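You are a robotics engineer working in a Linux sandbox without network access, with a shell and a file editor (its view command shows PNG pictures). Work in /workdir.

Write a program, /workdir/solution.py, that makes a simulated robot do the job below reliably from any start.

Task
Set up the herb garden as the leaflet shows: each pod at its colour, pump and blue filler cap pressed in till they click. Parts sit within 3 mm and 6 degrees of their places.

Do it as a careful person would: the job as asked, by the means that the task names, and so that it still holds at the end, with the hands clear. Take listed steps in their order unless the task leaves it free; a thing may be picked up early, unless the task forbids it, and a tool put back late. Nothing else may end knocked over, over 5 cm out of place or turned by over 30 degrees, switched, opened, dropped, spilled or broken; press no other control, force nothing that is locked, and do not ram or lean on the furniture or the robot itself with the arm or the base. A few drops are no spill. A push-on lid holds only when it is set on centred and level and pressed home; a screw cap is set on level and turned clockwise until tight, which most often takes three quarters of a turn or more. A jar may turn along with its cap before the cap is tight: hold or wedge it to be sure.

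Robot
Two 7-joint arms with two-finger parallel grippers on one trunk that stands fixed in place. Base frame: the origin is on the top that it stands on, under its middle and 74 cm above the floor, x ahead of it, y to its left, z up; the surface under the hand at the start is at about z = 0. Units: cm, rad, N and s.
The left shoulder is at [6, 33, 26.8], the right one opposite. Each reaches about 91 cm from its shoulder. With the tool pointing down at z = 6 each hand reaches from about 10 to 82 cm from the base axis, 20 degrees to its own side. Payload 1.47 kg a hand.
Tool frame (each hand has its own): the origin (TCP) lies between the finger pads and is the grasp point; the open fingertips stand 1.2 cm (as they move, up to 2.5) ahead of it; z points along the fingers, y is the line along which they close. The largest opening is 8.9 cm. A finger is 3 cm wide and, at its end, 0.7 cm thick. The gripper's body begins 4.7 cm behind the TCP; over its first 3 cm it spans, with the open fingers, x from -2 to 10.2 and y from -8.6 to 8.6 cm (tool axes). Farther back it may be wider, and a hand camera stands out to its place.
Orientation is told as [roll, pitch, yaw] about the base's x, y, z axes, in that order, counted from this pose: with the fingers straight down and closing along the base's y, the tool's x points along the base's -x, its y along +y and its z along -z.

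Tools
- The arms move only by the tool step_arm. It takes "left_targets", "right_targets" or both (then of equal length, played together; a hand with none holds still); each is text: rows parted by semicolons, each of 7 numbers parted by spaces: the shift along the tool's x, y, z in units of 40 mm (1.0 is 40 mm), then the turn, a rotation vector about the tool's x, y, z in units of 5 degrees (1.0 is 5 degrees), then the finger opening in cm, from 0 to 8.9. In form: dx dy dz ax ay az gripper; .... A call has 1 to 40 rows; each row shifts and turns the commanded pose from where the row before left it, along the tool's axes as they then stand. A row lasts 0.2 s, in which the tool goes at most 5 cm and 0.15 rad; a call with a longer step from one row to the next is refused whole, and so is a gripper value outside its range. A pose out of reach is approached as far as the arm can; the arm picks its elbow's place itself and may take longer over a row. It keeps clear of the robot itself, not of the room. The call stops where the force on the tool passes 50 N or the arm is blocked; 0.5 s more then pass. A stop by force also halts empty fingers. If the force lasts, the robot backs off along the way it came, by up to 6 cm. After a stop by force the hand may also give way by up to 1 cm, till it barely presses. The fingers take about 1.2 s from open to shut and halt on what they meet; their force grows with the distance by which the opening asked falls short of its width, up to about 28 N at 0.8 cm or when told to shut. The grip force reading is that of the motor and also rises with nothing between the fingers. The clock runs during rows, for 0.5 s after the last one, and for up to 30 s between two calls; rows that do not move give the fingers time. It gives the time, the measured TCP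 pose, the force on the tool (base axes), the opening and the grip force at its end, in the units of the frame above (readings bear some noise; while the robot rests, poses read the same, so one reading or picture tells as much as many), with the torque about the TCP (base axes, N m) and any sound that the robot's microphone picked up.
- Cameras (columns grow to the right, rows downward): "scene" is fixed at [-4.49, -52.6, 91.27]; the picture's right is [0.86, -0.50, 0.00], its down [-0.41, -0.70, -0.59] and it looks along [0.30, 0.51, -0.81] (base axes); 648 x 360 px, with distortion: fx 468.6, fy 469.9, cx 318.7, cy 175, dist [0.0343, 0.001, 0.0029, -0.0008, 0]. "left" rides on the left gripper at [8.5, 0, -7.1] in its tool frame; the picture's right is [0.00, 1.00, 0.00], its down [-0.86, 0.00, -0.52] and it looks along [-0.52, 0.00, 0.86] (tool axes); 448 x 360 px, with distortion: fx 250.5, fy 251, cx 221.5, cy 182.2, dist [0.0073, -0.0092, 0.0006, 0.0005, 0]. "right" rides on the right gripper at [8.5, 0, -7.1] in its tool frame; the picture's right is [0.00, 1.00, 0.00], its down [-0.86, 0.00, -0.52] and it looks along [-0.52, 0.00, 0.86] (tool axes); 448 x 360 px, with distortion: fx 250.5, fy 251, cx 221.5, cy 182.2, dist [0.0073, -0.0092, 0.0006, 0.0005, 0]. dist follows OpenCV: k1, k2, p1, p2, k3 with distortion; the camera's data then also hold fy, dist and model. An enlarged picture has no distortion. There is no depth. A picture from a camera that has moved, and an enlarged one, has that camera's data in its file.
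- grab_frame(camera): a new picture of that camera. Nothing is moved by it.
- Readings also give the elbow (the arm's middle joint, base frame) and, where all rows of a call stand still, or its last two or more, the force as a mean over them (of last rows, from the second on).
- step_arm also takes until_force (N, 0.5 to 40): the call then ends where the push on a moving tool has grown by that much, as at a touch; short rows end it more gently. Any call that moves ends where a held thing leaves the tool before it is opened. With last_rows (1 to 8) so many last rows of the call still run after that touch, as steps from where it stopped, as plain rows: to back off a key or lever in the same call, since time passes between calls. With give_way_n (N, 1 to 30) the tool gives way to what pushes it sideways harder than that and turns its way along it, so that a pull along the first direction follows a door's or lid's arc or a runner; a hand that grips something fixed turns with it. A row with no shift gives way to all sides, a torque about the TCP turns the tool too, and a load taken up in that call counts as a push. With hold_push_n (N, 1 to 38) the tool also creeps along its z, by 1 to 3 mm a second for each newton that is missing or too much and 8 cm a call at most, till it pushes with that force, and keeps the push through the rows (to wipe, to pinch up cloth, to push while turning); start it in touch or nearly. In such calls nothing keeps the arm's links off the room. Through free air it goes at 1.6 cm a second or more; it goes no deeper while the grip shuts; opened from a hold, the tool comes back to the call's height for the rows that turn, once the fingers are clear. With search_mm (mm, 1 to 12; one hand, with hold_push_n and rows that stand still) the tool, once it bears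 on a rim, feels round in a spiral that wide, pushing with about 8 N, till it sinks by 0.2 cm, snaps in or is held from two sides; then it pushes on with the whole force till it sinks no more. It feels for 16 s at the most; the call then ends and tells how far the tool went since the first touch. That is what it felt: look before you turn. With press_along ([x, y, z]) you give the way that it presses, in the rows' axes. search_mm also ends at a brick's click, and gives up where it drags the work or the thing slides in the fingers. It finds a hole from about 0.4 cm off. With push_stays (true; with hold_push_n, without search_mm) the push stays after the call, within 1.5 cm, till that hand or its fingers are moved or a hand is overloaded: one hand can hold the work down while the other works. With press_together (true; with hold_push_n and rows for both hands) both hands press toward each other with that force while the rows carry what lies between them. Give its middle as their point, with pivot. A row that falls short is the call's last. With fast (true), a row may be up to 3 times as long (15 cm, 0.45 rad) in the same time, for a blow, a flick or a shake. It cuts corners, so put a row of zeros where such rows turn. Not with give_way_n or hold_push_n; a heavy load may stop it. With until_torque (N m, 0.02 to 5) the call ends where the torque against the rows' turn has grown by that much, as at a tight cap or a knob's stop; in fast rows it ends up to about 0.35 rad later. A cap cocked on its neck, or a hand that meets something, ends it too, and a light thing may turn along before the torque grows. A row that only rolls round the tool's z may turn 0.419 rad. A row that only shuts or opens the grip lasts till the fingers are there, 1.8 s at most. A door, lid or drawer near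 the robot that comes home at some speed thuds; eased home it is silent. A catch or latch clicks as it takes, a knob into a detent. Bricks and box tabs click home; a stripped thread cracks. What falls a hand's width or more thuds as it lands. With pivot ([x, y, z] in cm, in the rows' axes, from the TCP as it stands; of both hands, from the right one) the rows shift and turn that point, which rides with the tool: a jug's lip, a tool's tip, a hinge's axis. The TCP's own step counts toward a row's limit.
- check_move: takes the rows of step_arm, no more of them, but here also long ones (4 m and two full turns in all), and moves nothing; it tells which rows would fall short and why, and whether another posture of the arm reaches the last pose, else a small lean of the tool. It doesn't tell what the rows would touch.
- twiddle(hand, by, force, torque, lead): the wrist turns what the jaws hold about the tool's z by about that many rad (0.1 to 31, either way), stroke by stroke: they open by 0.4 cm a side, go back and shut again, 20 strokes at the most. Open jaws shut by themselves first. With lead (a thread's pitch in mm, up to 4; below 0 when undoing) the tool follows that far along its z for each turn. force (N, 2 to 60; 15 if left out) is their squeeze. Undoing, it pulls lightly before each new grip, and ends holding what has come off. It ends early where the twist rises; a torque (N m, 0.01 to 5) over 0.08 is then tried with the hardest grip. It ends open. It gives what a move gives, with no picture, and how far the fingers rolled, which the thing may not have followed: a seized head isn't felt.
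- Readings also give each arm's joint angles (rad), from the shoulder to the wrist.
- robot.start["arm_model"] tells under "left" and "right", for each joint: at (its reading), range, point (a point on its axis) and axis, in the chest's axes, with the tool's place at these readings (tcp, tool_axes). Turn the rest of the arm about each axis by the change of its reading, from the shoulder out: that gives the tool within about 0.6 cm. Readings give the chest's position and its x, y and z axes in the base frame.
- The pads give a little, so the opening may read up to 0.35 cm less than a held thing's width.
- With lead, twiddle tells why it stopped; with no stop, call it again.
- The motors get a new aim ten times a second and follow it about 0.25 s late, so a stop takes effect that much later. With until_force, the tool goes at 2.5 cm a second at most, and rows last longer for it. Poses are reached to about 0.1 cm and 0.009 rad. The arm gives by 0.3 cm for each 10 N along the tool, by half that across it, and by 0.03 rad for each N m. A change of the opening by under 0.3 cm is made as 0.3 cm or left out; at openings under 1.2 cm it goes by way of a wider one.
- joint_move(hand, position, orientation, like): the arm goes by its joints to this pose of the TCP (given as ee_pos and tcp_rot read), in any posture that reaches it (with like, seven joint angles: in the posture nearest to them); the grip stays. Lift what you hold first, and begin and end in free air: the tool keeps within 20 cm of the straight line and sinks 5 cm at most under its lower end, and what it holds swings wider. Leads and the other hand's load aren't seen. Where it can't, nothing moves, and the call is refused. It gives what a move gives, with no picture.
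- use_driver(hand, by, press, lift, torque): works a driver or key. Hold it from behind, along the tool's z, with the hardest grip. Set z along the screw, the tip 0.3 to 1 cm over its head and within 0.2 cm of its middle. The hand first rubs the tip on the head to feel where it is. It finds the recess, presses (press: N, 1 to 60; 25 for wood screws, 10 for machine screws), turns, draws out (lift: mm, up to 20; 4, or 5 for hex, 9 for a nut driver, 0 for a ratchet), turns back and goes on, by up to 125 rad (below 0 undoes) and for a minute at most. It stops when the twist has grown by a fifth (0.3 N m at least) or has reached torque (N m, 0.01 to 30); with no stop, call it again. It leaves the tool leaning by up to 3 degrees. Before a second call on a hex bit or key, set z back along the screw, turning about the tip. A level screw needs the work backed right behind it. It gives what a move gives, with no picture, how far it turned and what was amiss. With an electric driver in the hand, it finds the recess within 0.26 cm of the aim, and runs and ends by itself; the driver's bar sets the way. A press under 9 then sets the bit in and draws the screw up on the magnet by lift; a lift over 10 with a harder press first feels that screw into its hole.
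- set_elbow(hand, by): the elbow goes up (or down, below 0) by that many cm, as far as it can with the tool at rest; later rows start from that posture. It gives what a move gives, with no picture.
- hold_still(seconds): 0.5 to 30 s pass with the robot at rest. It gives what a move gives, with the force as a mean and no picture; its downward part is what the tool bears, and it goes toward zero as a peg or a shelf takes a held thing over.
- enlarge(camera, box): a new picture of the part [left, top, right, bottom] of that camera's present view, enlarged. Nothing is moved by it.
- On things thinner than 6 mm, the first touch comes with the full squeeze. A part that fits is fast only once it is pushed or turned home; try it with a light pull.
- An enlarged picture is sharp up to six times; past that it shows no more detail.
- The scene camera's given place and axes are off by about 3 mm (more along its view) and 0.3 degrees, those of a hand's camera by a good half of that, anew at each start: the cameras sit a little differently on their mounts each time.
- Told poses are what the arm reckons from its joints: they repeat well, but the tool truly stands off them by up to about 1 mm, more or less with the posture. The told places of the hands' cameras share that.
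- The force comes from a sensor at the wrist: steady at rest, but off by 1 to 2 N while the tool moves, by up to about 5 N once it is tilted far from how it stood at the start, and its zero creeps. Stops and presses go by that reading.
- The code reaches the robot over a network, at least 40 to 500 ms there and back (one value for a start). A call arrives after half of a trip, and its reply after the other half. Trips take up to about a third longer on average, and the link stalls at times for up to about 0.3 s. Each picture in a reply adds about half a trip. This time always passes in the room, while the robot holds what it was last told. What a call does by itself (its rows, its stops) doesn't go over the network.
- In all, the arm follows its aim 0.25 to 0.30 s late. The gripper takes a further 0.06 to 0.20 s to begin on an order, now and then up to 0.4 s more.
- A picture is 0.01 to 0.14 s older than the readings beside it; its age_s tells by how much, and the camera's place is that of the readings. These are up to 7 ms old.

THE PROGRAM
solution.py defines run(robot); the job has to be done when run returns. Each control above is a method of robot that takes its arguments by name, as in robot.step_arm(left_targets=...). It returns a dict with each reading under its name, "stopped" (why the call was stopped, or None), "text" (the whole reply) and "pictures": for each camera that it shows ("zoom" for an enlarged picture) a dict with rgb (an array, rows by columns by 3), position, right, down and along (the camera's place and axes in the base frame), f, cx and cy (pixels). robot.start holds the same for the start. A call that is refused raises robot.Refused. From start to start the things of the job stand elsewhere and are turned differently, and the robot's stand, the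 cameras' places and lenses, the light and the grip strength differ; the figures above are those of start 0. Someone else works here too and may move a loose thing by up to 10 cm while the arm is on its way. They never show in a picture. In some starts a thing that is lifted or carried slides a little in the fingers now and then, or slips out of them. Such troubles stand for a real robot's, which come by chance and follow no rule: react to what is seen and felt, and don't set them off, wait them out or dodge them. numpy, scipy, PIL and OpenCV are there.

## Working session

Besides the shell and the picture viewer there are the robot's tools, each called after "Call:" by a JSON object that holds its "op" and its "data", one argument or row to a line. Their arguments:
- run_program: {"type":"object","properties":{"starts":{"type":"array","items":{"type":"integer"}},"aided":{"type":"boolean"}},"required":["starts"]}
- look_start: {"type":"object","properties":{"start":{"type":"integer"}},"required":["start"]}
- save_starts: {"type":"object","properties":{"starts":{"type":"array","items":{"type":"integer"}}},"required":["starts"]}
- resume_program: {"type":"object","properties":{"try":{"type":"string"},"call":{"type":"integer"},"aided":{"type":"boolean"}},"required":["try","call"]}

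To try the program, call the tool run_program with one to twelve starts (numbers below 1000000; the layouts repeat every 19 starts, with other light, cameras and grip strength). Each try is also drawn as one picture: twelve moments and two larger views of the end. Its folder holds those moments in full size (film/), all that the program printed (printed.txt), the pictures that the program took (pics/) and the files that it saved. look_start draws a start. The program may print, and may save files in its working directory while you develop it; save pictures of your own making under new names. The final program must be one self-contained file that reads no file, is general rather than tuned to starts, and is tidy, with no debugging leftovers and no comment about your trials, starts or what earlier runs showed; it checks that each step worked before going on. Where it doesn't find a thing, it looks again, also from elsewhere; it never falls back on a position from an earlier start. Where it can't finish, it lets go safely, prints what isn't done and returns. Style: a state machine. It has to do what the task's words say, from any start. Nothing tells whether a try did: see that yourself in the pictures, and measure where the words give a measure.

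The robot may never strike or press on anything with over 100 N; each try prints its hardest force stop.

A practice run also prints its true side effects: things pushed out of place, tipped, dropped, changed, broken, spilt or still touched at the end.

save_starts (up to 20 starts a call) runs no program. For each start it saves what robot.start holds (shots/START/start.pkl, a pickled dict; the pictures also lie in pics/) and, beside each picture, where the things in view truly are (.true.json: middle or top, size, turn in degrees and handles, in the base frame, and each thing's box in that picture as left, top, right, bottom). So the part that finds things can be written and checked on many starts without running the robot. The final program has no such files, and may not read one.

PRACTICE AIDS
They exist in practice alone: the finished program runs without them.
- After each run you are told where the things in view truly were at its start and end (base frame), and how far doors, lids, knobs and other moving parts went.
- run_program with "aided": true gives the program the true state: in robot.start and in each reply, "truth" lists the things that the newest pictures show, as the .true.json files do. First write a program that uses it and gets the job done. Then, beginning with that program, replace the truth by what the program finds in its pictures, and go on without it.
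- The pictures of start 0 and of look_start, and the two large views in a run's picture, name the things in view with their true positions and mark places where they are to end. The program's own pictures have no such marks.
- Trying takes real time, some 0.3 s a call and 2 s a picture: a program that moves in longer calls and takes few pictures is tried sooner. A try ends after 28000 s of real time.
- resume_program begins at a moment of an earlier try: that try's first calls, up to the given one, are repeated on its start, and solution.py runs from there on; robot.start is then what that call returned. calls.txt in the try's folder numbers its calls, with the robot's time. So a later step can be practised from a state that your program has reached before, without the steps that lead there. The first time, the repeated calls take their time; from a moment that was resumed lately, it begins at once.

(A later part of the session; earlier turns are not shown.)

```bash
cd /workdir/dev; cat src/d_vision.py; cat /tmp/t3.py; cat z_dev.py
```

```text
# ---------------------------------------------------------------- seeing

# Ranges of warmth (log red/blue), greenness (log green over the other two) and brightness.
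COLOURS = {
    "green": ((-0.3, 0.42), (0.12, 2), (15, 255)),
    "purple": ((-0.6, 0.28), (-2, -0.11), (12, 255)),
    "yellow": ((0.36, 3), (0.11, 2), (25, 255)),
    "red": ((0.33, 3), (-2, -0.13), (15, 255)),
    "blue": ((-3, -0.25), (-0.2, 0.6), (8, 255)),
    "white": ((-0.2, 0.27), (-0.08, 0.08), (105, 300)),
    "glass": ((-0.2, 0.24), (-0.01, 0.13), (45, 300)),
    "grey": ((-0.22, 0.2), (-0.08, 0.08), (-50, 190)),
    "peat": ((0.15, 0.8), (-0.12, 0.03), (-50, 92)),
    "table": ((0.17, 0.8), (-0.03, 0.08), (15, 230)),
    "board": ((0.2, 0.58), (0.0, 0.12), (70, 300)),
}
COLOUR_SOFTNESS = (0.04, 0.015, 7.0)
ANGLE_BINS = 12


def sample(image, pixels):
    pixels = pixels.astype(np.float32).reshape(-1, pixels.shape[-2], 2)
    return cv2.remap(image, pixels, None, cv2.INTER_LINEAR)


def white_balance(rgb):
    """Gains that take the cast out of a picture of the table, whose least warm things are white or grey."""
    pixels = rgb[::4, ::4].reshape(-1, 3).astype(float)
    logs = np.log(pixels[(pixels.mean(1) > 70) & (pixels.max(1) < 250)] + 8)
    warmth = logs[:, 0] - logs[:, 2]
    coolest = logs[warmth <= np.percentile(warmth, 15)]
    cast = np.median(coolest - coolest.mean(1, keepdims=True), 0) - [0.02, 0.0, -0.02]
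    return np.exp(-cast)


class View:
    """A picture without distortion, the place it was taken from, and what stood in its way."""

    def __init__(self, rgb, camera, focal, centre, blockers):
        self.rgb, self.camera, self.focal, self.centre = rgb, camera, focal, np.array(centre)
        self.hand = self.blockers = blockers
        self.eye = camera[:3, 3]
        self.size = np.array(rgb.shape[1::-1])
        self.likeness = {}
        lab = cv2.GaussianBlur(cv2.cvtColor(rgb.astype(np.float32) / 255, cv2.COLOR_RGB2Lab), (0, 0), 0.9)
        gain = 50 / (cv2.GaussianBlur(lab[..., :1], (0, 0), 4)[..., None] + 15) * [1, 1.6, 1.6]
        dx, dy = (cv2.Sobel(lab, cv2.CV_32F, *order) / 8 * gain for order in ((1, 0), (0, 1)))
        self.structure = np.stack([(dx * dx).sum(2), (dx * dy).sum(2), (dy * dy).sum(2)], 2).astype(np.float32)
        self.grain = 0.5 + 1.5 * np.sqrt(np.percentile(self.structure[..., 0] + self.structure[..., 2], 35))

    def reduced(self, factor):
        level = round(4 * np.log2(max(factor, 1)))
        return self.at_level(level) if level else self

    @functools.lru_cache(maxsize=6)
    def at_level(self, level):
        size = np.round(self.size / 2 ** (level / 4)).astype(int)
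        scale = size / self.size
        return View(cv2.resize(self.rgb, tuple(size), interpolation=cv2.INTER_AREA), self.camera,
                    self.focal * scale.mean(), (self.centre + 0.5) * scale - 0.5, self.hand)

    def layers(self, colours, corner, size):
        """A part of the picture as maps of its edges, one for each direction, and of the colours."""
        structure, *likeness = (cv2.warpAffine(layer, np.c_[np.eye(2), -corner], tuple(size), flags=cv2.INTER_NEAREST)
                                for layer in (self.structure, *map(self.colour, colours)))
        normals = circle(1, 0, 2 * ANGLE_BINS)[:ANGLE_BINS].tolist()
        return np.array([self.clearness(self.edge_strength(structure, x, y) / 2) for x, y, _ in normals] + likeness, np.float32)

    def project(self, points):
        local = (points - self.eye) @ self.camera[:3, :3]
        depth = np.maximum(local[..., 2:], 1e-3)
        return self.centre + self.focal * local[..., :2] / depth, depth[..., 0]

    def point_at(self, pixels, z):
        rays = (pixels - self.centre) / self.focal @ self.camera[:3, :2].T + self.camera[:3, 2]
        return self.eye + rays * (z - self.eye[2]) / np.minimum(rays[..., 2:], -1e-3)

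    def shows(self, points):
        pixels, _ = self.project(points)
        shown = ((pixels > 2) & (pixels < self.size - 3)).all(1)
        nearer = points[shown] + 0.4 * unit(self.eye - points[shown])
        shown[shown] = ~self.blockers.hides(nearer, self.eye, 0.06)
        return shown

    def colour(self, name):
        """How well each pixel matches a colour, from 0 to 1."""
        if name not in self.likeness:
            smooth = cv2.GaussianBlur(self.rgb.astype(np.float32), (0, 0), 0.8)
            red, green, blue = np.moveaxis(np.log(smooth + 8), 2, 0)
            like = 1.0
            for value, (low, high), soft in zip((red - blue, green - (red + blue) / 2, smooth.mean(2)),
                                                COLOURS[name], COLOUR_SOFTNESS):
                like = like * (0.5 + 0.5 * np.tanh(np.minimum(value - low, high - value) / soft / 2))
            self.likeness[name] = like.astype(np.float32)
        return self.likeness[name]

    def edge_strength(self, structure, nx, ny):
        """How strongly the picture changes along a normal and not across it."""
        xx, xy, yy = np.moveaxis(structure, -1, 0)
        along = np.maximum(xx * nx * nx + 2 * xy * nx * ny + yy * ny * ny, 0)
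        return np.maximum(np.sqrt(along) - np.sqrt(np.maximum(xx + yy - along, 0)), 0)

    def clearness(self, strength):
        return strength ** 2 / (strength ** 2 + self.grain ** 2)


def edges_seen(shape, pose, view):
    """Points on the shape's lines and outlines that it turns to the camera, with their normals in the picture."""
    eye = carry(inverse(pose), view.eye)
    edge_on = shape.faces.any(1) & (np.abs((unit(eye - shape.points) * shape.faces).sum(1)) < 0.3)
    points, tangents = [shape.points[~edge_on]], [shape.tangents[~edge_on]]
    for hull in shape.hulls:
        pixels, _ = view.project(carry(pose, hull))
        loop = hull[cv2.convexHull(pixels.astype(np.float32), returnPoints=False)[:, 0]]
        sides = np.roll(loop, -1, 0) - loop
        lengths = np.linalg.norm(sides, axis=1)
        ends = np.cumsum(lengths)
        marks = np.arange(shape.step / 2, ends[-1], shape.step)
        k = np.searchsorted(ends, marks)
        points.append(loop[k] + sides[k] * (1 - (ends[k] - marks) / lengths[k])[:, None])
        tangents.append(unit(sides[k]))
    points, tangents = np.vstack(points), np.vstack(tangents)
    facing = ~shape.hides(points, eye, -0.07)
    points, tangents = carry(pose, points[facing]), tangents[facing] @ pose[:3, :3].T
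    pixels, depth = view.project(points)
    along = (view.project(points + 0.01 * tangents)[0] - pixels) * depth[:, None] / view.focal / 0.01
    keep = np.linalg.norm(along, axis=1) > 0.25
    return points[keep], unit(along[keep][:, ::-1] * [1, -1])


def patches_seen(shape, pose, view):
    eye = carry(inverse(pose), view.eye)
    return {colour: carry(pose, points[~shape.hides(points, eye, -0.07)]) for colour, points in shape.patches.items()}


def match(shape, poses, view, reach, count):
    """Slide the shape, from each pose, up to reach cm over the picture; return the best placings."""
    pixel_size = np.linalg.norm(poses[0][:3, 3] - view.eye) / view.focal
    small = view.reduced(max(0.45 * shape.step, 0.14) / pixel_size)
    margin = int(reach / pixel_size * small.focal / view.focal) + 1
    outline = small.project(np.vstack([carry(pose, corners(shape.skin)) for pose in poses]))[0]
    low = np.maximum(outline.min(0) - 2, -margin).astype(int) - margin
    size = np.maximum(np.minimum(outline.max(0) + 3, small.size + margin).astype(int) + margin - low, 2 * margin + 1)
    windows = np.lib.stride_tricks.sliding_window_view(small.layers(shape.patches, low, size), (2 * margin + 1,) * 2, axis=(1, 2))

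    def mean_over(points, layer):
        corner = np.round(small.project(points)[0]).astype(int) - margin - low
        inside = ((corner >= 0) & (corner < size - 2 * margin)).all(1)
        layer = np.broadcast_to(layer, len(points))
        return windows[layer[inside], corner[inside, 1], corner[inside, 0]].sum(0) / max(len(points), 1)

    found = []
    for pose in poses:
        points, normals = edges_seen(shape, pose, small)
        bins = np.round(np.arctan2(normals[:, 1], normals[:, 0]) / np.pi * ANGLE_BINS).astype(int) % ANGLE_BINS
        score = mean_over(points, bins)
        for k, points in enumerate(patches_seen(shape, pose, small).values()):
            score = score + 0.5 * mean_over(points, ANGLE_BINS + k) / len(shape.patches)
        row, column = np.unravel_index(score.argmax(), score.shape)
        middle = carry(pose, shape.skin.mean(0))
        moved = small.point_at(small.project(middle)[0] + [column - margin, row - margin], middle[2])
        found.append((score[row, column], shifted(pose, moved - middle)))
    return [pose for _, pose in sorted(found, key=lambda pair: -pair[0])[:count]]


def edge_offsets(shape, pose, view, spread):
    """For each visible edge point: where it is, how it bears on the picture, how far off an edge lies, how surely."""
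    points, normals = edges_seen(shape, pose, view)
    shown = view.shows(points)
    points, normals = points[shown], normals[shown]
    if not len(points):
        return points, points, np.zeros(0), np.zeros(0)
    pixels, depth = view.project(points)
    pixel_size = depth[:, None] / view.focal
    spread = np.maximum(spread, 0.8 * pixel_size)
    reach = int(np.median(2.5 * spread / pixel_size)) + 2
    steps = np.arange(-reach, reach + 1)
    structure = sample(view.structure, pixels[:, None] + steps[:, None] * normals[:, None])
    strength = view.edge_strength(structure, normals[:, :1], normals[:, 1:])
    before, here, after = strength[:, :-2], strength[:, 1:-1], strength[:, 2:]
    peaks = (here > before) & (here >= after)
    offsets = (steps[1:-1] + peaks * (after - before) / np.maximum(4 * here - 2 * before - 2 * after, 1e-6)) * pixel_size
    weights = peaks * view.clearness(here) * np.exp(-0.5 * (offsets / spread) ** 2)
    pulls = weights * np.sqrt(here) + 1e-9
    slant = ((pixels - view.centre) * normals).sum(1) / view.focal
    bearing = np.c_[normals, -slant] @ view.camera[:3, :3].T
    return points, bearing, (pulls * offsets).sum(1) / pulls.sum(1), weights.max(1)


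def refine(shape, pose, views, doubt, axes=np.eye(3), spreads=(0.25, 0.15, 0.1, 0.06, 0.04, 0.03)):
    """Pull the pose onto the edges in the views. doubt: how far it may shift (cm) and turn (rad) along the axes."""
    local_middle = shape.skin.mean(0)
    basis = np.kron(np.eye(2), axes)
    stiffness = basis @ np.diag(1 / np.square(doubt)) @ basis.T
    start = pose
    for spread in np.repeat(spreads, 2):
        middle = carry(pose, local_middle)
        gone = np.r_[middle - carry(start, local_middle), turn_vector(pose[:3, :3] @ start[:3, :3].T)]
        normal, pull = stiffness.copy(), -stiffness @ gone
        for view in views:
            points, bearing, offsets, weights = edge_offsets(shape, pose, view, spread)
            jacobian = np.c_[bearing, np.cross(points - middle, bearing)]
            weights = weights * min(1, 40 / max(len(points), 1)) / (0.03 + 0.3 * spread) ** 2
            normal += jacobian.T @ (jacobian * weights[:, None])
            pull += jacobian.T @ (offsets * weights)
        step = np.linalg.solve(normal, pull)
        pose = frame(middle + step[:3], turn(step[3:])) @ frame(-middle) @ pose
    return pose


def rate(shape, pose, views):
    """The share of the visible edges that the views bear out, and how well the colours agree."""
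    edges = np.concatenate([edge_offsets(shape, pose, view, 0.06)[3] for view in views])
    colours = {}
    for view in views:
        for colour, points in patches_seen(shape, pose, view).items():
            points = points[view.shows(points)]
            if len(points):
                colours.setdefault(colour, []).extend(sample(view.colour(colour), view.project(points)[0])[0])
    shares = np.array([min(len(values), 8) for values in colours.values()])
    return edges.sum() / max(len(edges), 20), shares @ [np.mean(values) for values in colours.values()] / max(shares.sum(), 1)


def ribs_agree(shape, pose, views):
    """How well the streaks in the views run along the shape's ribs: 1 if all do, 0.5 if they run any way."""
    along, everyway = 0.5, 1.0
    for view in views:
        points, normals = edges_seen(shape.ribs, pose, view)
        local, eye = carry(inverse(pose), points), carry(inverse(pose), view.eye)
        shown = view.shows(points) & ~shape.hides(local + unit(eye - local), eye, 0.5)
        if shown.any():
            (xx, xy, yy), (nx, ny) = sample(view.structure, view.project(points[shown])[0])[0].T, normals[shown].T
            scale = xx + yy + (view.grain / 2) ** 2
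            along += ((xx * nx * nx + 2 * xy * nx * ny + yy * ny * ny) / scale).sum()
            everyway += ((xx + yy) / scale).sum()
    return along / everyway


def colour_around(shape, pose, view, colour):
    """How well the colour matches at places just outside the shape's outline."""
    pixels, depth = view.project(carry(pose, shape.skin))
    middle = pixels.mean(0)
    ways = circle(1, 0, 20)[:, :2]
    around = pixels[((pixels - middle) @ ways.T).argmax(0)] + ways * 0.5 * view.focal / depth.mean()
    around = around[view.shows(view.point_at(around, pose[2, 3]))]
    return sample(view.colour(colour), around)[0] if len(around) else np.zeros(0)


def share_shown(shape, pose, view):
    return view.shows(edges_seen(shape, pose, view)[0]).mean()


def camera_of(picture):
    axes = np.array([picture["right"], picture["down"], picture["along"]], float).T
    return frame(picture["position"], Rotation.from_matrix(axes).as_matrix())


class Eye:
    """A hand's camera. Its first wide view tells it how it sits on the hand and what is white."""

    def __init__(self, arm):
        picture = arm.robot.start["pictures"][arm.side]
        self.arm, self.gains = arm, None
        self.mount = self.told_mount = inverse(arm.pose) @ camera_of(picture)
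        self.focal, self.centre = picture["f"], np.array([picture["cx"], picture["cy"]])
        self.size = np.array(picture["rgb"].shape[1::-1])

    def enlarge(self, low, high):
        box = [int(v) for v in (*low, *high)]
        picture = self.arm.robot.enlarge(camera=self.arm.side, box=box)["pictures"]["zoom"]
        self.arm.pose = camera_of(picture) @ inverse(self.told_mount)
        return picture["rgb"].astype(np.float32), picture["f"], np.array([picture["cx"], picture["cy"]]) - 0.5

    def view(self, rgb, focal, centre):
        fingers = Shape().fill(fingers_shape(round(self.arm.gap, 1)), self.arm.pose)
        return View(np.clip(rgb * self.gains, 0, 255).astype(np.uint8), self.arm.pose @ self.mount, focal, centre, fingers)

    def close_view(self, points, margin):
        """An enlarged view of the points, with a margin in cm around them."""
        local = carry(inverse(self.arm.pose @ self.mount), points)
        depth = np.maximum(local[:, 2:], 4)
        low = np.maximum((self.centre + self.focal * (local[:, :2] - margin) / depth).min(0), 0)
        high = np.minimum((self.centre + self.focal * (local[:, :2] + margin) / depth).max(0), self.size)
        half = self.size / 2 * np.clip(((high - low) / self.size).max(), 0.2, 1)
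        middle = np.clip((low + high) / 2, half, self.size - half)
        return self.view(*self.enlarge(middle - half, middle + half))

    def wide_view(self):
        """The whole field at twice the sharpness, put together from its four quarters."""
        focal, centre, tile = 2 * self.focal, 2 * self.centre, self.size // 2 + 4
        whole = np.zeros((*2 * self.size[::-1], 3), np.float32)
        for corner in itertools.product(*zip((0, 0), self.size - tile)):
            rgb, tile_focal, tile_centre = self.enlarge(corner, corner + tile)
            scale, part = focal / tile_focal, np.zeros_like(whole)
            cv2.warpAffine(rgb + 1, np.c_[scale * np.eye(2), centre - scale * tile_centre], tuple(2 * self.size), part,
                           cv2.INTER_CUBIC, cv2.BORDER_TRANSPARENT)
            shared = (part[..., 0] > 0) & (whole[..., 0] > 0)
            if shared.any():
                part *= whole[shared].sum(0) / part[shared].sum(0)
            whole = np.where(part > 0, part, whole)
        if self.gains is None:
            self.gains = white_balance(whole)
            self.take_bearings(self.view(whole, focal, centre))
        return self.view(whole, focal, centre)

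    def take_bearings(self, view):
        view.blockers = Shape()
        seen = refine(finger_outline(self.arm.gap, self.mount[:3, 3]), self.arm.pose, [view],
                      (0.12, 0.12, 0.3, 0.003, 0.003, 0.003), view.camera[:3, :3], (0.25, 0.15, 0.08, 0.04, 0.02))
        self.mount = inverse(seen) @ view.camera
exec(open('/workdir/dev/lv.py').read())
ims=[]
for run,ns in eval(sys.argv[1]):
  for n in ns:
    v=lv(run,n); W,p=world_at(v); W.block([v],p)
    ims.append(overlay(v,[(p.shape,p.pose)] if len(sys.argv)<3 else [],400/v.size[0],run[-2:]+' '+str(n)+' '+p.name))
mont(ims,4)


# ---------------------------------------------------------------- DEV ONLY
import pickle, time, traceback
np.set_printoptions(precision=2, suppress=True, linewidth=200)
_LOG = open('log.txt', 'w'); _JOINTS = open('joints.txt', 'w'); _N = [0, 0]; _T0 = time.time(); _JOB = []
def log(*a):
    print(*a, file=_LOG, flush=True)
def desc(T):
    if T is None: return 'None'
    return '%s y%.1f t%.1f' % (T[:3, 3].round(2), np.degrees(split(T[:3, :3])[0]), np.degrees(tilt_of(T)))
def _truth(thing):
    tr = _N[2] if len(_N) > 2 else None
    if not tr or thing.pose is None: return ''
    key = thing.name.split()[0]
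    c = [t for t in tr if key in t['name'] and (key != 'pod')]
    if not c: return ''
    off = {'tank': [0, 1.2, 3.6], 'hood': [0, -4.3, 1.45]}.get(key)
    mid = carry(thing.pose, off) if off else thing.centre()
    t = min(c, key=lambda t: np.linalg.norm(mid - t['centre']))
    return ' TRUE d%s yaw %s tilt %s' % ((mid - t['centre']).round(2), t['yaw'], t['tilt'])
class _Robot:
    def __init__(self, robot): self.r = robot; self.start = robot.start; self.Refused = robot.Refused
    def __getattr__(self, name):
        f = getattr(self.r, name)
        def call(**kw):
            _N[0] += 1
            try: r = f(**kw)
            except self.Refused as e:
                log('   #%d %s REFUSED %s' % (_N[0], name, str(e)[:200])); raise
            if r.get('truth') and name == 'enlarge': _N[2:] = [r['truth']]
            if name == 'check_move' and 'fall short' in r['text']: log('   #%d check: %s' % (_N[0], r['text'][:130].replace('\n', ' ')))
            if name in ('step_arm', 'joint_move', 'set_elbow'):
                sd = kw.get('hand') or ('left' if 'left_targets' in kw else 'right')
                print(_N[0], name, sd, np.array(r[sd + '_joint angles']), np.array(r[sd + '_ee_pos']).round(0), np.array(r[sd + '_tcp_rot']).round(1), np.array(r[sd + '_elbow']).round(0), file=_JOINTS, flush=True)
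                if name != 'step_arm': log('   #%d %s' % (_N[0], name), np.array(r[sd + '_joint angles']), r['stopped'])
            if name == 'step_arm':
                side = 'left' if 'left_targets' in kw else 'right'; o = {k: v for k, v in kw.items() if 'targets' not in k and k != 'press_along'}
                extra = {k: v for k, v in r.items() if not k.startswith(('left_', 'right_', 'left joints', 'right joints', 'chest', 'head')) and k not in ('text', 'pictures', 'truth', 'clock', 'stopped', 'stops so far')}
                self.after = 3 if 'hold_push_n' in o else self.__dict__.get('after', 0) - 1
                if r['stopped'] or self.after > 0 or extra:
                    log('   #%d t%.0f %s %s F%s gap %s %s | %s %s' % (_N[0], r['clock'], o, np.array(r[side + '_ee_pos']), np.array(r[side + '_force']), r[side + '_finger_gap'], 'STOP' if r['stopped'] else '', str(r['stopped'] or '').split('): ')[-1][:60].replace('the force on the tool changed by as much as was asked; the c', 'touch'), str({k: v for k, v in extra.items() if not k.startswith('stopped')})[:200] if extra else ''))
            return r
        return call
def _wrap(cls, name, after):
    f = getattr(cls, name)
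    def g(self, *a, **k):
        r = f(self, *a, **k); after(self, r, *a, **k); return r
    setattr(cls, name, g)
def _state(name):
    f = getattr(Job, name)
    def g(self):
        n0, t0 = _N[0], time.process_time(); _F0 = self.hand.force
        if name == 'choose': _dump(self)
        if name != 'choose': log('%s [%s] %s call %d  real %.0f' % (name.upper(), self.step.name, self.hand.side, n0, time.time() - _T0))
        try: r = f(self)
        except Trouble as e:
            log('  !! TROUBLE', type(e).__name__, e); raise
        except Exception:
            log(traceback.format_exc()); raise
        if time.process_time() - t0 > 6: log('  cpu %.0f' % (time.process_time() - t0))
        p = self.step.part
        if name == 'survey':
            for t in self.world.things: log('    ', t.name, desc(t.pose))
        if name in ('inspect', 'approach'): log('  part', desc(p.pose), _truth(p))
        if name == 'approach':
            T = p.pose @ self.grip.pose
            log('  grip to_seat', self.to_seat, 'pitch %.0f lean %.0f twist %.2f open %.1f' % (np.degrees(np.arccos(-np.clip(self.grip.pose[2, 2], -1, 1))), np.degrees(np.arccos(-np.clip(T[2, 2], -1, 1))), self.hand.twist(T), self.hand.opening), carry(inverse(self.grip.pose), self.grip.point), 'w %.1f cost %.1f' % (self.grip.width, self.grip.cost))
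        if name == 'press': log('  nominal z %.2f' % (carry(self.step.goal(), UP * self.step.top)[2] + finger_tip(1.3)))
        if name == 'pick': log('  gap', self.hand.gap, 'F before', _F0, 'after', self.hand.force)
        if name in ('aim', 'align'): log('  tank', desc(self.world.tank.pose), _truth(self.world.tank), '| part', _truth(p))
        return r
    setattr(Job, name, g)
for _s in State:
    if _s is not State.END: _state(_s.name.lower())
def _saved(self, view, *a, **k):
    _N[1] += 1; view.n = _N[1]
    cv2.imwrite('v%03d.jpg' % _N[1], view.rgb[..., ::-1], [cv2.IMWRITE_JPEG_QUALITY, 97])
    w = _JOB[0].world
    pickle.dump(dict(camera=view.camera, focal=view.focal, centre=view.centre, tool=self.arm.pose, gap=self.arm.gap, side=self.arm.side, call=_N[0], truth=_N[2] if len(_N) > 2 else None,
                     world=[(t.pose, t.placed) for t in w.things], names=[t.name for t in w.things], part=w.things.index(_JOB[0].step.part)), open('v%03d.pkl' % _N[1], 'wb'))
_wrap(Eye, 'close_view', _saved); _wrap(Eye, 'wide_view', _saved)
_wrap(Eye, 'take_bearings', lambda s, r, v: log('  mount', (s.mount - s.told_mount)[:3, 3], np.degrees(turn_vector(s.mount[:3, :3] @ s.told_mount[:3, :3].T))))
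_wrap(World, 'search', lambda s, r, t, views, *a, **k: log('  search v%d %s %.2f' % (views[-1].n, t.name, r[0])))
def _change(a, b): return '%s %s' % (b[:3, 3] - a[:3, 3], np.degrees(turn_vector(b[:3, :3] @ a[:3, :3].T)).round(1))
_adjust = World.adjust_garden
def adjust_garden(self, view, an):
    a = an.pose; _adjust(self, view, an)
    log('  adjust v%d %s rate %.2f' % (view.n, an.name, rate(an.shape, an.pose, [view])[0]), _change(a, an.pose), _truth(self.tank))
World.adjust_garden = adjust_garden
_confirm, _follow, _measure, _letgo, _seats = World.confirm, World.follow_garden, Hand.measure_grip, Hand.let_go, Step.seats
def confirm(self, thing, views):
    a = thing.pose; r = _confirm(self, thing, views)
    log('  confirm v%d %s %s merit %.2f' % (views[-1].n, thing.name, r, thing.merit(thing.pose, views[-1:])), _change(a, thing.pose), _truth(thing)); return r
def follow_garden(self, view, anchor):
    a = anchor.pose; r = _follow(self, view, anchor)
    log('  follow v%d %s %s merit %.2f' % (view.n, anchor.name, r, anchor.merit(anchor.pose, [view])), _change(a, anchor.pose)); return r
def measure_grip(self, view):
    a = inverse(self.grip.pose); r = _measure(self, view)
    log('  in hand v%d %s merit %.2f' % (view.n, r, self.load.merit(self.load.pose, [view])), _change(a, inverse(self.grip.pose))); return r
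def let_go(self):
    log('  let go: errors', np.array(_JOB[0].step.errors(self.pose @ inverse(self.grip.pose))), 'F', self.force); return _letgo(self)
def seats(self, pose):
    e = np.array(self.errors(pose))
    if e[0] < 2: log('  seats?', e)
    return _seats(self, pose)
_wrap(World, 'find_seated', lambda s, r, t, seat, v: log('  seated v%d merit' % v.n, None if r is None else round(t.merit(r, [v]), 2), _truth(t)))
World.confirm, World.follow_garden, Hand.measure_grip, Hand.let_go, Step.seats = confirm, follow_garden, measure_grip, let_go, seats
_TA = ('pose', 'picked_at', 'lost_at', 'failures', 'placed', 'upset'); _SA = ('failures', 'jammed', 'done', 'pressed')
def _dump(job):
    st = {k: v for k, v in job.robot.start.items() if k not in ('pictures', 'truth')}
    st['pictures'] = {c: {k: (v.shape if k == 'rgb' else v) for k, v in p.items()} for c, p in job.robot.start['pictures'].items()}
    pickle.dump(dict(start=st, things=[{a: getattr(t, a) for a in _TA} for t in job.world.things], steps=[{a: getattr(s, a) for a in _SA} for s in job.steps],
                     hands={s: (h.eye.mount, h.eye.gains, h.opening) for s, h in job.hands.items()}, side=job.hand.side, step=job.steps.index(job.step),
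                     overviews=[(getattr(v, 'folder', None), v.n) for v in job.world.overviews], n=_N[:2]), open('job_%d.pkl' % _N[0], 'wb'))
def _resume(robot):
    import os
    path = open('/workdir/dev/resume.txt').read().strip(); d = pickle.load(open(path, 'rb')); r = _Robot(robot); r.start = d['start']
    for p in r.start['pictures'].values(): p['rgb'] = np.zeros(p['rgb'], np.uint8)
    job = Job(r); _JOB.append(job); _N[:2] = d['n']; reply = r.hold_still(seconds=0.5)
    for t, a in zip(job.world.things + job.steps, d['things'] + d['steps']): t.__dict__.update(a)
    for s, h in job.hands.items(): h.eye.mount, h.eye.gains, h.opening = d['hands'][s]; h.read(reply)
    job.hand, job.step = job.hands[d['side']], job.steps[d['step']]
    for folder, n in d['overviews']:
        folder = folder or os.path.dirname(path); m = pickle.load(open('%s/v%03d.pkl' % (folder, n), 'rb'))
        v = View(cv2.imread('%s/v%03d.jpg' % (folder, n))[..., ::-1].copy(), m['camera'], m['focal'], m['centre'], Shape().fill(fingers_shape(round(m['gap'], 1)), m['tool']))
        v.n, v.folder = n, folder; job.world.overviews.append(v)
    survey = job.survey
    def first():
        del job.survey; return State.CHOOSE
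    job.survey = first
    return job
def run(robot):
    if robot.start.get('clock', 1) > 0.5: job = _resume(robot)
    else: job = Job(_Robot(robot)); _JOB.append(job)
    job.run(); log('END real %.0f calls %d' % (time.time() - _T0, _N[0]))
```

```bash
cd /workdir/dev; OMP_NUM_THREADS=1 python /tmp/t3.py "[('029_start113',(62,63,65,66,68,69,34,35))]"
```

```text
(no output)
```

View /tmp/a.png

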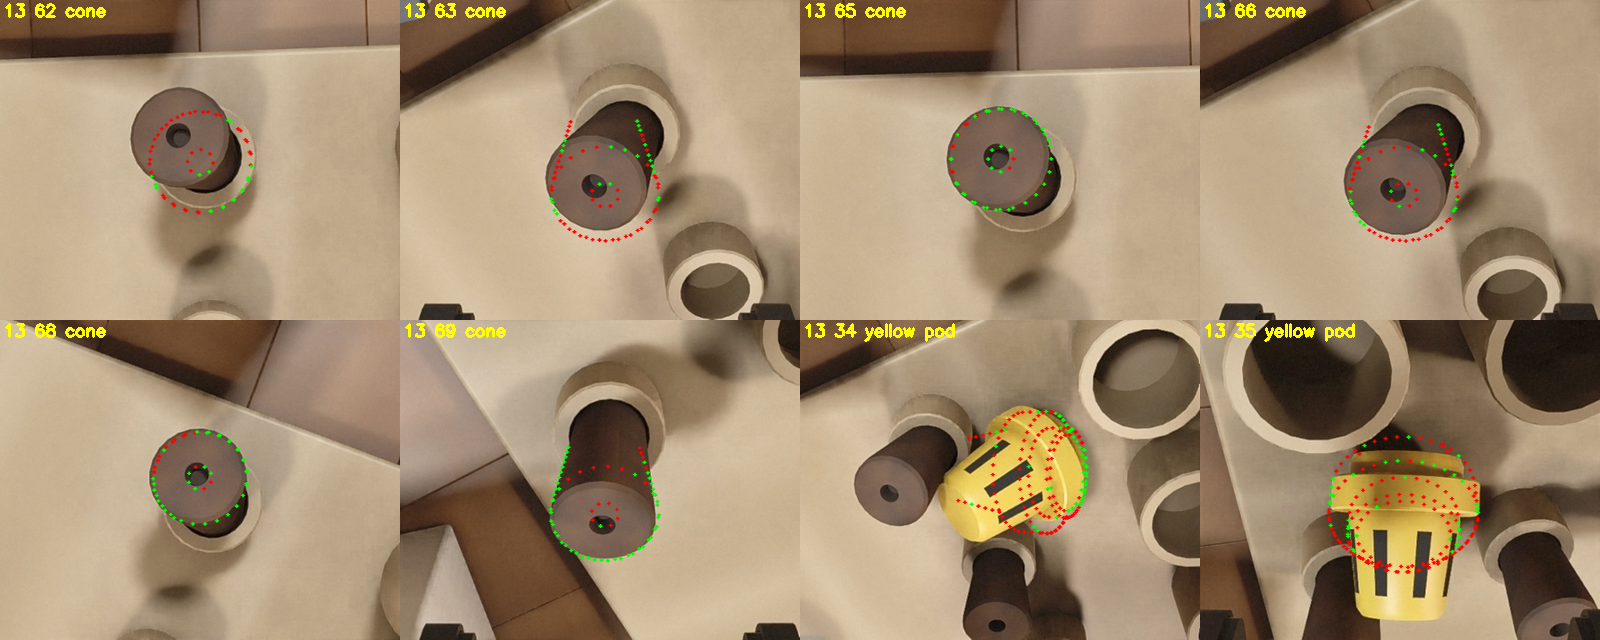

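```bash
cd /workdir/dev; cat lv.py; cat /tmp/s2.py; cat /tmp/s1.py; cat /tmp/c5.py
```

```text
# load saved dev views
import sys,pickle,time,glob
exec(''.join(open(f).read() for f in sorted(glob.glob('/workdir/dev/src/*.py'))))
np.set_printoptions(precision=2,suppress=True,linewidth=200)
def desc(T):
    if T is None: return 'None'
    return '%s y%.1f t%.1f' % (T[:3, 3].round(2), np.degrees(split(T[:3, :3])[0]), np.degrees(tilt_of(T)))
def rdir(run): return sorted(glob.glob(f'/workdir/runs/{run}'))[-1]
def newworld(): return World([np.array([6,33.,0]),np.array([6,-33.,0])])
def lv(run,n):
    d=pickle.load(open(f'{rdir(run)}/v{n:03d}.pkl','rb')); rgb=cv2.imread(f'{rdir(run)}/v{n:03d}.jpg')[...,::-1].copy()
    v=View(rgb,d['camera'],d['focal'],d['centre'],Shape().fill(fingers_shape(round(d['gap'],1)),d['tool'])); v.d=d; v.n=n
    return v
def world_at(v):
    W=newworld(); names=v.d.get('names')
    for k,(p,pl) in enumerate(v.d['world']):
        t=W.things[k] if names is None else [t for t in W.things if t.name==names[k]][names[:k].count(names[k])]
        t.pose,t.placed=p,pl
        if k==v.d['part']: part=t
    return W,part
def overlay(view, items, k=1.5, label='', gamma=0.8):
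    im=cv2.resize((255*(view.rgb/255.)**gamma).astype(np.uint8),None,fx=k,fy=k,interpolation=cv2.INTER_CUBIC)
    for shape,pose in items:
        if pose is None: continue
        pts,_,off,w=edge_offsets(shape,pose,view,0.06)
        if not len(pts): continue
        for (u,v),ww in zip((view.project(pts)[0]+0.5)*k-0.5,w):
            cv2.circle(im,(int(round(u*16)),int(round(v*16))),20,(0,255,0) if ww>0.4 else (255,0,0),-1,cv2.LINE_AA,4)
    cv2.putText(im,label,(3,16),0,0.55,(255,255,0),2)
    return im
def mont(ims,cols=3,out='/tmp/a.png'):
    h=max(i.shape[0] for i in ims); w=max(i.shape[1] for i in ims); M=np.zeros((h*((len(ims)+cols-1)//cols),w*cols,3),np.uint8)
    for k,i in enumerate(ims): M[h*(k//cols):h*(k//cols)+i.shape[0],w*(k%cols):w*(k%cols)+i.shape[1]]=i
    cv2.imwrite(out,M[...,::-1])
def tune(build,params,cases,rounds=3,step=0.08,spread=0.03):
    P=dict(params)
    def score(P):
        sh=build(**P); tot=[]
        for p0,views,doubt,axes in cases:
            F=refine(sh,p0,views,doubt,axes,(0.25,0.15,0.08,0.04))
            w=np.concatenate([edge_offsets(sh,F,v,spread)[3] for v in views]); tot.append(w.mean() if len(w) else 0)
        return np.mean(tot)
    best=score(P); first=best
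    for r in range(rounds):
        for k in P:
            for sg in (1,-1):
                moved=False
                while True:
                    Q=dict(P); Q[k]=round(P[k]+sg*step,3); s=score(Q)
                    if s>best+1e-4: P,best,moved=Q,s,True
                    else: break
                if moved: break
        step/=2
    print(build.__name__,len(cases),'%.3f->%.3f'%(first,best),P,flush=True); return P
def crop(v,items,point,half,size=480,label=''):
    u,d=v.project(np.array(point,float)); h=half*v.focal/d; k=size/(2*h); im=overlay(v,items,k,'')
    im=cv2.copyMakeBorder(im,size,size,size,size,0); c=((u+.5)*k).astype(int)+size; c=np.clip(c,size//2,np.array(im.shape[1::-1])-size//2)
    im=im[c[1]-size//2:c[1]+size//2,c[0]-size//2:c[0]+size//2].copy(); cv2.putText(im,label,(3,16),0,0.55,(255,255,0),2); return im
exec(open('/workdir/dev/lv.py').read())
import re
stat={}
for r in sorted(sum((glob.glob('/workdir/runs/'+g) for g in sys.argv[1].split()),[])):
    run=r.split('/')[-1]
    for n,ok in re.findall(r'confirm v(\d+) [a-z ]+ (True|False)',open(r+'/log.txt').read()):
        if len(sys.argv)>2 and not re.search("confirm v%s %s"%(n,sys.argv[2]),open(r+"/log.txt").read()): continue
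        n=int(n); V=[lv(run,n-1),lv(run,n)]; W,p=world_at(V[0]); p.upset=True; t0=time.time()
        sc,pose=W.search(p,V[:1],W.floors(p),[p.pose]); W.settle(p,pose,V[:1]); t1=np.degrees(tilt_of(p.pose)); rr=W.confirm(p,V); t2=np.degrees(tilt_of(p.pose))
        m=[p.merit(p.pose,[v]) for v in V]; k=p.name.split()[-1]
        if not rr or ok=='False' or (max(t1,t2)>3 and k!='pump') or abs(t1-t2)>6 or sc<.4 or m[1]<.35 or m[1]<.65*m[0]: print(run[1:3],run[9:],n,k,ok,rr,'%.2f'%sc,np.array(m),'t%.0f t%.0f'%(t1,t2),flush=True)
        stat.setdefault(k,[]).append([sc,*m,time.time()-t0])
for k,a in stat.items(): print(k,len(a),np.median(a,0),np.min(a,0))
exec(open('/workdir/dev/lv.py').read())
import re
stat={}
for r in sorted(sum((glob.glob('/workdir/runs/'+g) for g in sys.argv[1].split()),[])):
    run=r.split('/')[-1]
    for n in re.findall(r'seated v(\d+) ',open(r+'/log.txt').read()):
        v=lv(run,int(n)); W,p=world_at(v); p.upset=True; an=W.garden()[1]; a=an.pose; seat=p.pose; W.adjust_garden(v,an); seat=an.pose@inverse(a)@seat; W.block([v],p)
        pose = refine(p.shape, seat, [v], (0.2, 0.2, 0.05, 0.02, 0.02, 0.05)); m=p.merit(pose,[v]); e=rate(p.shape,pose,[v])[0]
        rival, q = p.fit(p.alternatives(shifted(seat, 0.5 * UP)), [v]); k=p.name.split()[-1]
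        if m<.33 or m/rival<.88: print(run,n,k,'e%.2f %.2f %.2f'%(e,m,m/rival),carry(inverse(seat)@q,p.middle)-p.middle,'t%.0f'%np.degrees(tilt_of(q)))
        stat.setdefault(k,[]).append([e,m,m/rival])
for k,a in stat.items(): print(k,len(a),np.median(a,0),np.min(a,0))
exec(open('/workdir/dev/lv.py').read())
ims=[]
for run,ns in eval(sys.argv[1]):
  for n in ns:
    v=lv(run,n); W,p=world_at(v); p.upset=True; p.pose=None; t0=time.time()
    s,P=W.search(p,[v],W.floors(p)); W.block([v],p)
    print(run[-3:],n,p.name,'%.2f'%s,desc(P),'%.0fs'%(time.time()-t0),flush=True)
    if P is not None: ims.append(crop(v,[(p.shape,P)],carry(P,p.middle),p.radius+3,380,str(n)))
mont(ims,4)
```

```bash
cd /workdir/dev; cat src/f_plan.py
```

```text
# ---------------------------------------------------------------- finding a way for a hand

HOVER = 7.0
CRUISE = 13.0
SHOULDER = 26.8
MOST_LEAN = 1.2
FINGER_PLAYS = (1.6, 0.9, 0.55, 0.3)

Grip = collections.namedtuple("Grip", "pose width point cost")


class Slipped(Trouble):
    """The hand has lost what it held."""


def cheapest_first(options, quick_cost, slow_cost, count):
    """Costs with their options, in rising order; the slow part of a cost is only worked out where it matters."""
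    heap = [(quick_cost(option), False, k, option) for k, option in enumerate(options)]
    heapq.heapify(heap)
    while count and heap and heap[0][0] < np.inf:
        cost, whole, k, option = heapq.heappop(heap)
        if whole:
            count -= 1
            yield cost, option
        else:
            heapq.heappush(heap, (cost + slow_cost(option), True, k, option))


def crowding(obstacles, points):
    """A cost that grows as the points come near the obstacles and is infinite where they touch."""
    gaps = obstacles.distances(points, 1.5)
    return np.inf if (gaps < 0.08).any() else 0.12 * (1 / gaps - 1 / 1.5).sum()


def drawn_back(pose, distance=HOVER):
    return pose @ frame([0, 0, -distance])


def lifted(pose, skin, height):
    """The pose, raised as far as needed for all of the skin to be above the height."""
    return shifted(pose, UP * max(height - carry(pose, skin)[:, 2].min(), 0))


def above_table(pose, width):
    """Whether a hand at this pose points downward and is clear of the table."""
    return -pose[2, 2] > np.cos(MOST_LEAN) and (hand_skin(round(width, 1)) @ pose[2, :3]).min() + pose[2, 3] > 0


def grips_on(part):
    """The ways to hold a part as it lies, with the pads level and the fingers from above."""
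    point, bite, widths = part.hold
    if part.turns:
        sides = [(k * np.pi / 2, widths[k % 2]) for k in range(4) if k % 2 < len(widths)]
    else:
        level = np.arctan2(part.pose[2, 1], part.pose[2, 0])
        sides = [(level + k * np.pi / 12, widths[0]) for k in range(24)]
    for (yaw, width), pitch in itertools.product(sides, np.radians(np.arange(-135, 136, 15))):
        axes = tool_axes(yaw, pitch)
        _, closing, pointing = part.pose[2, :3] @ axes
        if abs(closing) < (0.75 if part.radius > 10 else 0.45) and -pointing > np.cos(MOST_LEAN):
            for across, back in itertools.product((0, -0.35, 0.35, -0.7, 0.7) if pitch else (0,), (0, 0.5, 1) if pitch else (0,)):
                pose = frame(point, axes) @ frame([across, 0, bite * (1 - back) - finger_tip(width)])
                yield Grip(pose, width, point, 1.5 * pitch ** 2 + 0.5 * abs(across) + 0.5 * back + closing ** 2)


def rough_grips_on(part):
    """Holds across or along any part of its body, good enough to fetch a part out of a tight place."""
    ways = part.pose[:3, :3].T
    if not part.turns:
        ways = circle(1, 0, 12)[:6] @ ways if abs(ways[2, 2]) > 0.9 else np.array([ways[2], unit(np.cross(UP, ways[2]))])
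    for closing, sign, lean in itertools.product(ways[np.abs(ways[:, 2]) < 0.45], (1, -1), np.radians(np.arange(-60, 61, 15))):
        level = unit(np.cross(UP, closing))
        tool = np.array([sign * level, sign * closing, np.cross(level, closing)]).T @ turn([0, lean, 0])
        for across, bite in itertools.product(np.linspace(-2.4, 2.4, 9), (0.5, 0.15)):
            tips = inverse(part.pose) @ frame(part.centre(), tool) @ frame([across, 0, bite])
            skin = carry(inverse(tips), part.shape.skin)
            held = skin[(np.abs(skin[:, 0]) < 1.5) & (skin[:, 2] < 0)]
            if len(held) > 0.08 * len(skin) and (np.abs(held[:, 0]) < 1).any() and np.ptp(held[:, 1]) < 6:
                width, middle = np.ptp(held[:, 1]), (held.min(0) + held.max(0)) / 2
                yield Grip(tips @ frame([0, middle[1], -finger_tip(width)]), width, carry(tips, middle),
                           6 + lean ** 2 + 0.4 * abs(across) - bite)


class Hand(Arm):
    """An arm with its camera, which finds its way among the things on the table."""

    def __init__(self, robot, side, world):
        super().__init__(robot, side)
        self.world, self.eye = world, Eye(self)
        self.load = self.grip = None
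        self.failed_at, self.clicked = [], False

    def send(self, rows, **options):
        reply = super().send(rows, **options)
        self.clicked |= any(sound in str(reply.get("heard")) for sound in ("snap", "click"))
        if self.load:
            self.load.pose = self.pose @ inverse(self.grip.pose)
            if self.gap < self.grip.width - 0.6:
                raise Slipped(f"the {self.load.name} slipped out of the fingers")
        return reply

    def skin(self, part=None, grip=None):
        """Points on the hand and on the part that it holds, in the tool's frame."""
        held = [carry(inverse(grip.pose), part.shape.skin)] if part else []
        return np.vstack([hand_skin(6.0 if part else round(self.opening, 1)), *held])

    def strain(self, pose):
        """How awkward a pose is for the arm; those near one at which it has failed count as awkward."""
        lean, twist = np.arccos(np.clip(-pose[2, 2], -1, 1)), abs(self.twist(pose))
        wrist = carry(pose, [0, 0, -24])
        radius = np.linalg.norm((wrist - self.base)[:2])
        stretch = np.hypot(radius - 7.6, wrist[2] - SHOULDER)
        if lean > MOST_LEAN or radius < 14 or not 11 < stretch < 64:
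            return np.inf
        excess = np.maximum([1.2 * (twist - 1.8), (15 - stretch) / 2.5, (stretch - 52) / 5, (20 - radius) / 3,
                             8 * (-1.2 - self.outward * self.bearing(wrist))], 0)
        return lean ** 2 + excess @ excess + count_near(pose, self.failed_at, 6, 0.7)

    def room(self, pose, width, obstacles):
        """The cost of standing at a pose with the fingers just clear of a part, and their best opening there."""
        costs = [crowding(obstacles, carry(pose, hand_skin(round(width + play, 1)))) for play in FINGER_PLAYS]
        opening = round(width + FINGER_PLAYS[np.argmin(costs)], 1)
        if min(costs) == np.inf or any(crowding(obstacles, carry(drawn_back(pose, distance), hand_skin(opening))) == np.inf
                                       for distance in (HOVER / 3, HOVER)):
            return np.inf, opening
        return min(costs), opening

    def make_room(self, pose, width):
        """Choose the opening that suits a pose; tell whether there is room for the fingers there."""
        cost, self.opening = self.room(pose, width, self.world.obstacles())
        return cost < np.inf

    def route(self, start, goal, skin, obstacles):
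        """A way straight up, across at the lowest height that is clear, and straight down."""
        levels = (29,) if self.world.leaflet.pose is None else (CRUISE, 17, 22, 29) if self.load else (17, 22, 29)
        for height in levels:
            first = lifted(start, skin, height)
            across = [lifted(pose, skin, height) for pose in self.swing(first, lifted(goal, skin, height))]
            if not any(len(obstacles.distances(carry(pose, skin) + leeway, 1.2)) for pose in across for leeway in circle(2.5, 0, 4)):
                break
        return [first, *across]

    def way_to(self, goal):
        return self.route(self.pose, goal, self.skin(self.load, self.grip), self.world.obstacles(self.load))

    def travel(self, goal):
        first, *across = self.way_to(goal)
        self.go([first, first, *across, across[-1], across[-1], goal], 3.5)

    def park(self):
        position = np.array([24, 52 * self.outward, HIGH])
        goal = frame(position, tool_axes(self.bearing(position) + np.pi - 1.5 * self.outward))
        if apart(self.pose, goal)[0] > 3:
            self.unwind(anyway=not self.reaches([*self.way_to(goal), goal]))
            self.travel(goal)

    def look_at(self, point, distance, yaw=None, slant=0.0, but=None):
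        """Bring the camera over a point, with a clear sight of it: at about this distance, yaw and slant."""
        obstacles, others, mount = self.world.obstacles(self.load), self.world.around(but, self.load), self.eye.mount
        self.unwind()
        if not self.load:
            self.opening = OPEN
        views = []
        for farther, heading, pitch in itertools.product((0, 6, 12), np.arange(16) * np.pi / 8, (0.54, 0.27, 0, -0.3)):
            pose = frame(point, tool_axes(heading + (yaw or 0), pitch)) @ frame(-carry(mount, [0, 0, distance + farther]))
            turning = 0.15 * apart(pose, self.pose)[1] if yaw is None else 4 * abs(wrap(heading))
            views.append(Target(pose, farther / 10 + turning + (3 if yaw is None else 12) * abs(0.54 - slant - pitch)))

        def hindrance(view):
            hidden = others.hides(point + circle(1.5, 1, 8), carry(view.pose, mount[:3, 3]), 0)
            return np.inf if len(obstacles.distances(carry(view.pose, self.skin(self.load, self.grip)), 2)) else 3 * hidden.mean()

        for _, view in cheapest_first(views, lambda view: view.cost + self.strain(view.pose), hindrance, 12):
            if self.reaches([*self.way_to(view.pose), view.pose]):
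                return self.travel(view.pose)
        raise Stuck(f"the {self.side} hand cannot bring its camera there")

    def rests_for(self, part, tilt):
        """Free places for the part, dearer the harder it is to take it from there and turn it toward upright."""
        obstacles, targets = self.world.around(part), []
        pitch = {UPRIGHT: 0, LYING: 0.8, INVERTED: 2.6}[tilt]
        regrips = [frame(part.middle if tilt == INVERTED else part.hold[0], tool_axes(k * np.pi / 2, sign * pitch)) @ frame([0, 0, -3])
                   for k in range(4) for sign in (1, -1)]
        for pose, cost in self.world.free_rests(part, tilt, self.base):
            level = [pose @ regrip for regrip in regrips if abs((pose @ regrip)[2, 1]) < 0.2]
            for effort, _ in cheapest_first(level, self.strain, lambda tool: crowding(obstacles, carry(tool, hand_skin(6.0))), 1):
                targets += [Target(shifted(pose, UP * drop), cost + effort + 10 * drop) for drop in (0, 0.7)[:1 + (tilt == LYING)]]
        return targets

    def good_targets(self, part, grip, targets):
        """The targets at which the part can be let go from this grip, with their costs: the best first, no two alike."""
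        obstacles, given = self.world.obstacles(part), []

        def room(target):
            around = Shape().fill(obstacles).fill(part.shape, target.pose)
            return self.room(target.pose @ grip.pose, grip.width, around)[0]

        def ease(target):
            release, turning = target.pose @ grip.pose, 0.2 * apart(target.pose, part.pose)[1]
            return target.cost + turning + self.strain(release) if above_table(release, grip.width) else np.inf

        for cost, target in cheapest_first(targets, ease, room, 60):
            if not count_near(target.pose, given, 3, 0.2):
                given.append(target.pose)
                yield cost, target

    def way_to_release(self, start, part, grip, target):
        release = target.pose @ grip.pose
        return [*self.route(start, release, self.skin(part, grip), self.world.obstacles(part)), release,
                drawn_back(release), lifted(drawn_back(release), hand_skin(6.0), CRUISE)]

    def good_grips(self, part, grips, targets):
        """The grips for which there is room both where the part is and at a target, with those targets, the best first."""
        obstacles, choices = self.world.obstacles(), []
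        attitudes = {tuple(pose[2].round(2)): pose for pose, _ in targets}.values()
        grips = [grip for grip in grips if any(above_table(pose @ grip.pose, grip.width) for pose in attitudes)]
        for cost, grip in cheapest_first(grips, lambda grip: grip.cost + self.strain(part.pose @ grip.pose),
                                         lambda grip: self.room(part.pose @ grip.pose, grip.width, obstacles)[0], 80):
            if all(apart(grip.pose, other.pose)[1] > 0.1 for _, other, _ in choices):
                choices += [(cost + more + rank / 2, grip, target)
                            for rank, (more, target) in zip(range(5), self.good_targets(part, grip, targets))]
            if len(choices) >= 40:
                break
        return [choice[1:] for choice in sorted(choices, key=lambda choice: choice[0])]

    def reachable_grip(self, part, choices):
        for grip, target in choices:
            pose = part.pose @ grip.pose
            if self.reaches([*self.way_to(drawn_back(pose)), drawn_back(pose), pose, *self.way_to_release(pose, part, grip, target)]):
                return grip
        return None

    def plan_target(self, targets):
        """The best target that the arm reaches with what it holds, or None."""
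        return next((target for _, target in itertools.islice(self.good_targets(self.load, self.grip, targets), 24)
                     if self.reaches(self.way_to_release(self.pose, self.load, self.grip, target))), None)

    def take(self, part, grip):
        """Close the fingers on the part; they bring it to their middle."""
        self.opening = 0.0
        self.send(self.rest(2))
        if abs(self.gap - grip.width) > 0.45:
            raise Trouble(f"the fingers missed the {part.name}")
        held = inverse(self.pose) @ part.pose
        held[1, 3] -= carry(held, grip.point)[1]
        self.load, self.grip = part, grip._replace(pose=inverse(held))

    def measure_grip(self, view):
        """See how the part sits in the fingers, in which it may have slid or swung; tell whether it could be seen."""
        part, closing = self.load, self.pose[:3, 1]
        held = self.pose @ inverse(self.grip.pose)
        self.world.block([view], part)
        pivot, level = carry(held, self.grip.point), unit(np.cross(UP, closing))
        axes = np.array([level, closing, np.cross(level, closing)]).T

        def fit(offset=0.0, slide=0.0, swing=0.0, play=(0.003, 0.003, 0.003)):
            guess = frame(pivot + axes @ [offset, 0, slide], turn(closing * swing / part.radius)) @ frame(-pivot) @ held
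            pose = refine(part.shape, guess, [view], (0.07, 0.04, 0.2, *play), axes)
            _, bearing, _, hits = edge_offsets(part.shape, pose, view, 0.05)
            telling = np.maximum(1 - (bearing @ closing) ** 2, 0.1)
            moved, swung = apart(pose @ frame(self.grip.point), held @ frame(self.grip.point))
            likelihood = (0.88 if offset or slide or swing else 1) - 0.1 * moved - 0.1 * swung * part.radius
            return likelihood * (hits @ telling) / (telling.sum() + 2), pose

        loose = (0.03, 0.04 if part.turns else 0.1, 0.03)
        fits = [fit(), *(fit(0, slide, swing, loose) for slide in (0, 0.4, 0.8, -0.4) for swing in (0, -0.5, 0.5))]
        if best(fits)[0] < SURE:
            fits += [fit(sign * offset) for offset in np.arange(0.5, min(part.radius, 4), 0.5) for sign in (1, -1)]
        score, pose = best(fits)
        if score > LIKELY:
            part.pose, self.grip = pose, self.grip._replace(pose=inverse(pose) @ self.pose)
        return score > LIKELY

    def push(self, *forces, **options):
        """Press down with one force after the other till something clicks, then ease off."""
        down = (-self.pose[2, :3]).tolist()
        for force in forces:
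            if not self.clicked:
                self.send(self.rest(8), hold_push_n=force, press_along=down, **options)
        self.send(self.rest(8), hold_push_n=2, press_along=down)

    def let_go(self):
        """Open the fingers no wider than there is room for, and draw them back."""
        _, opening = self.room(self.pose, self.grip.width, self.world.obstacles())
        self.load = None
        self.set_opening(max(opening, self.gap + 0.4))
        self.go([self.pose, drawn_back(self.pose)], 1.5)
```

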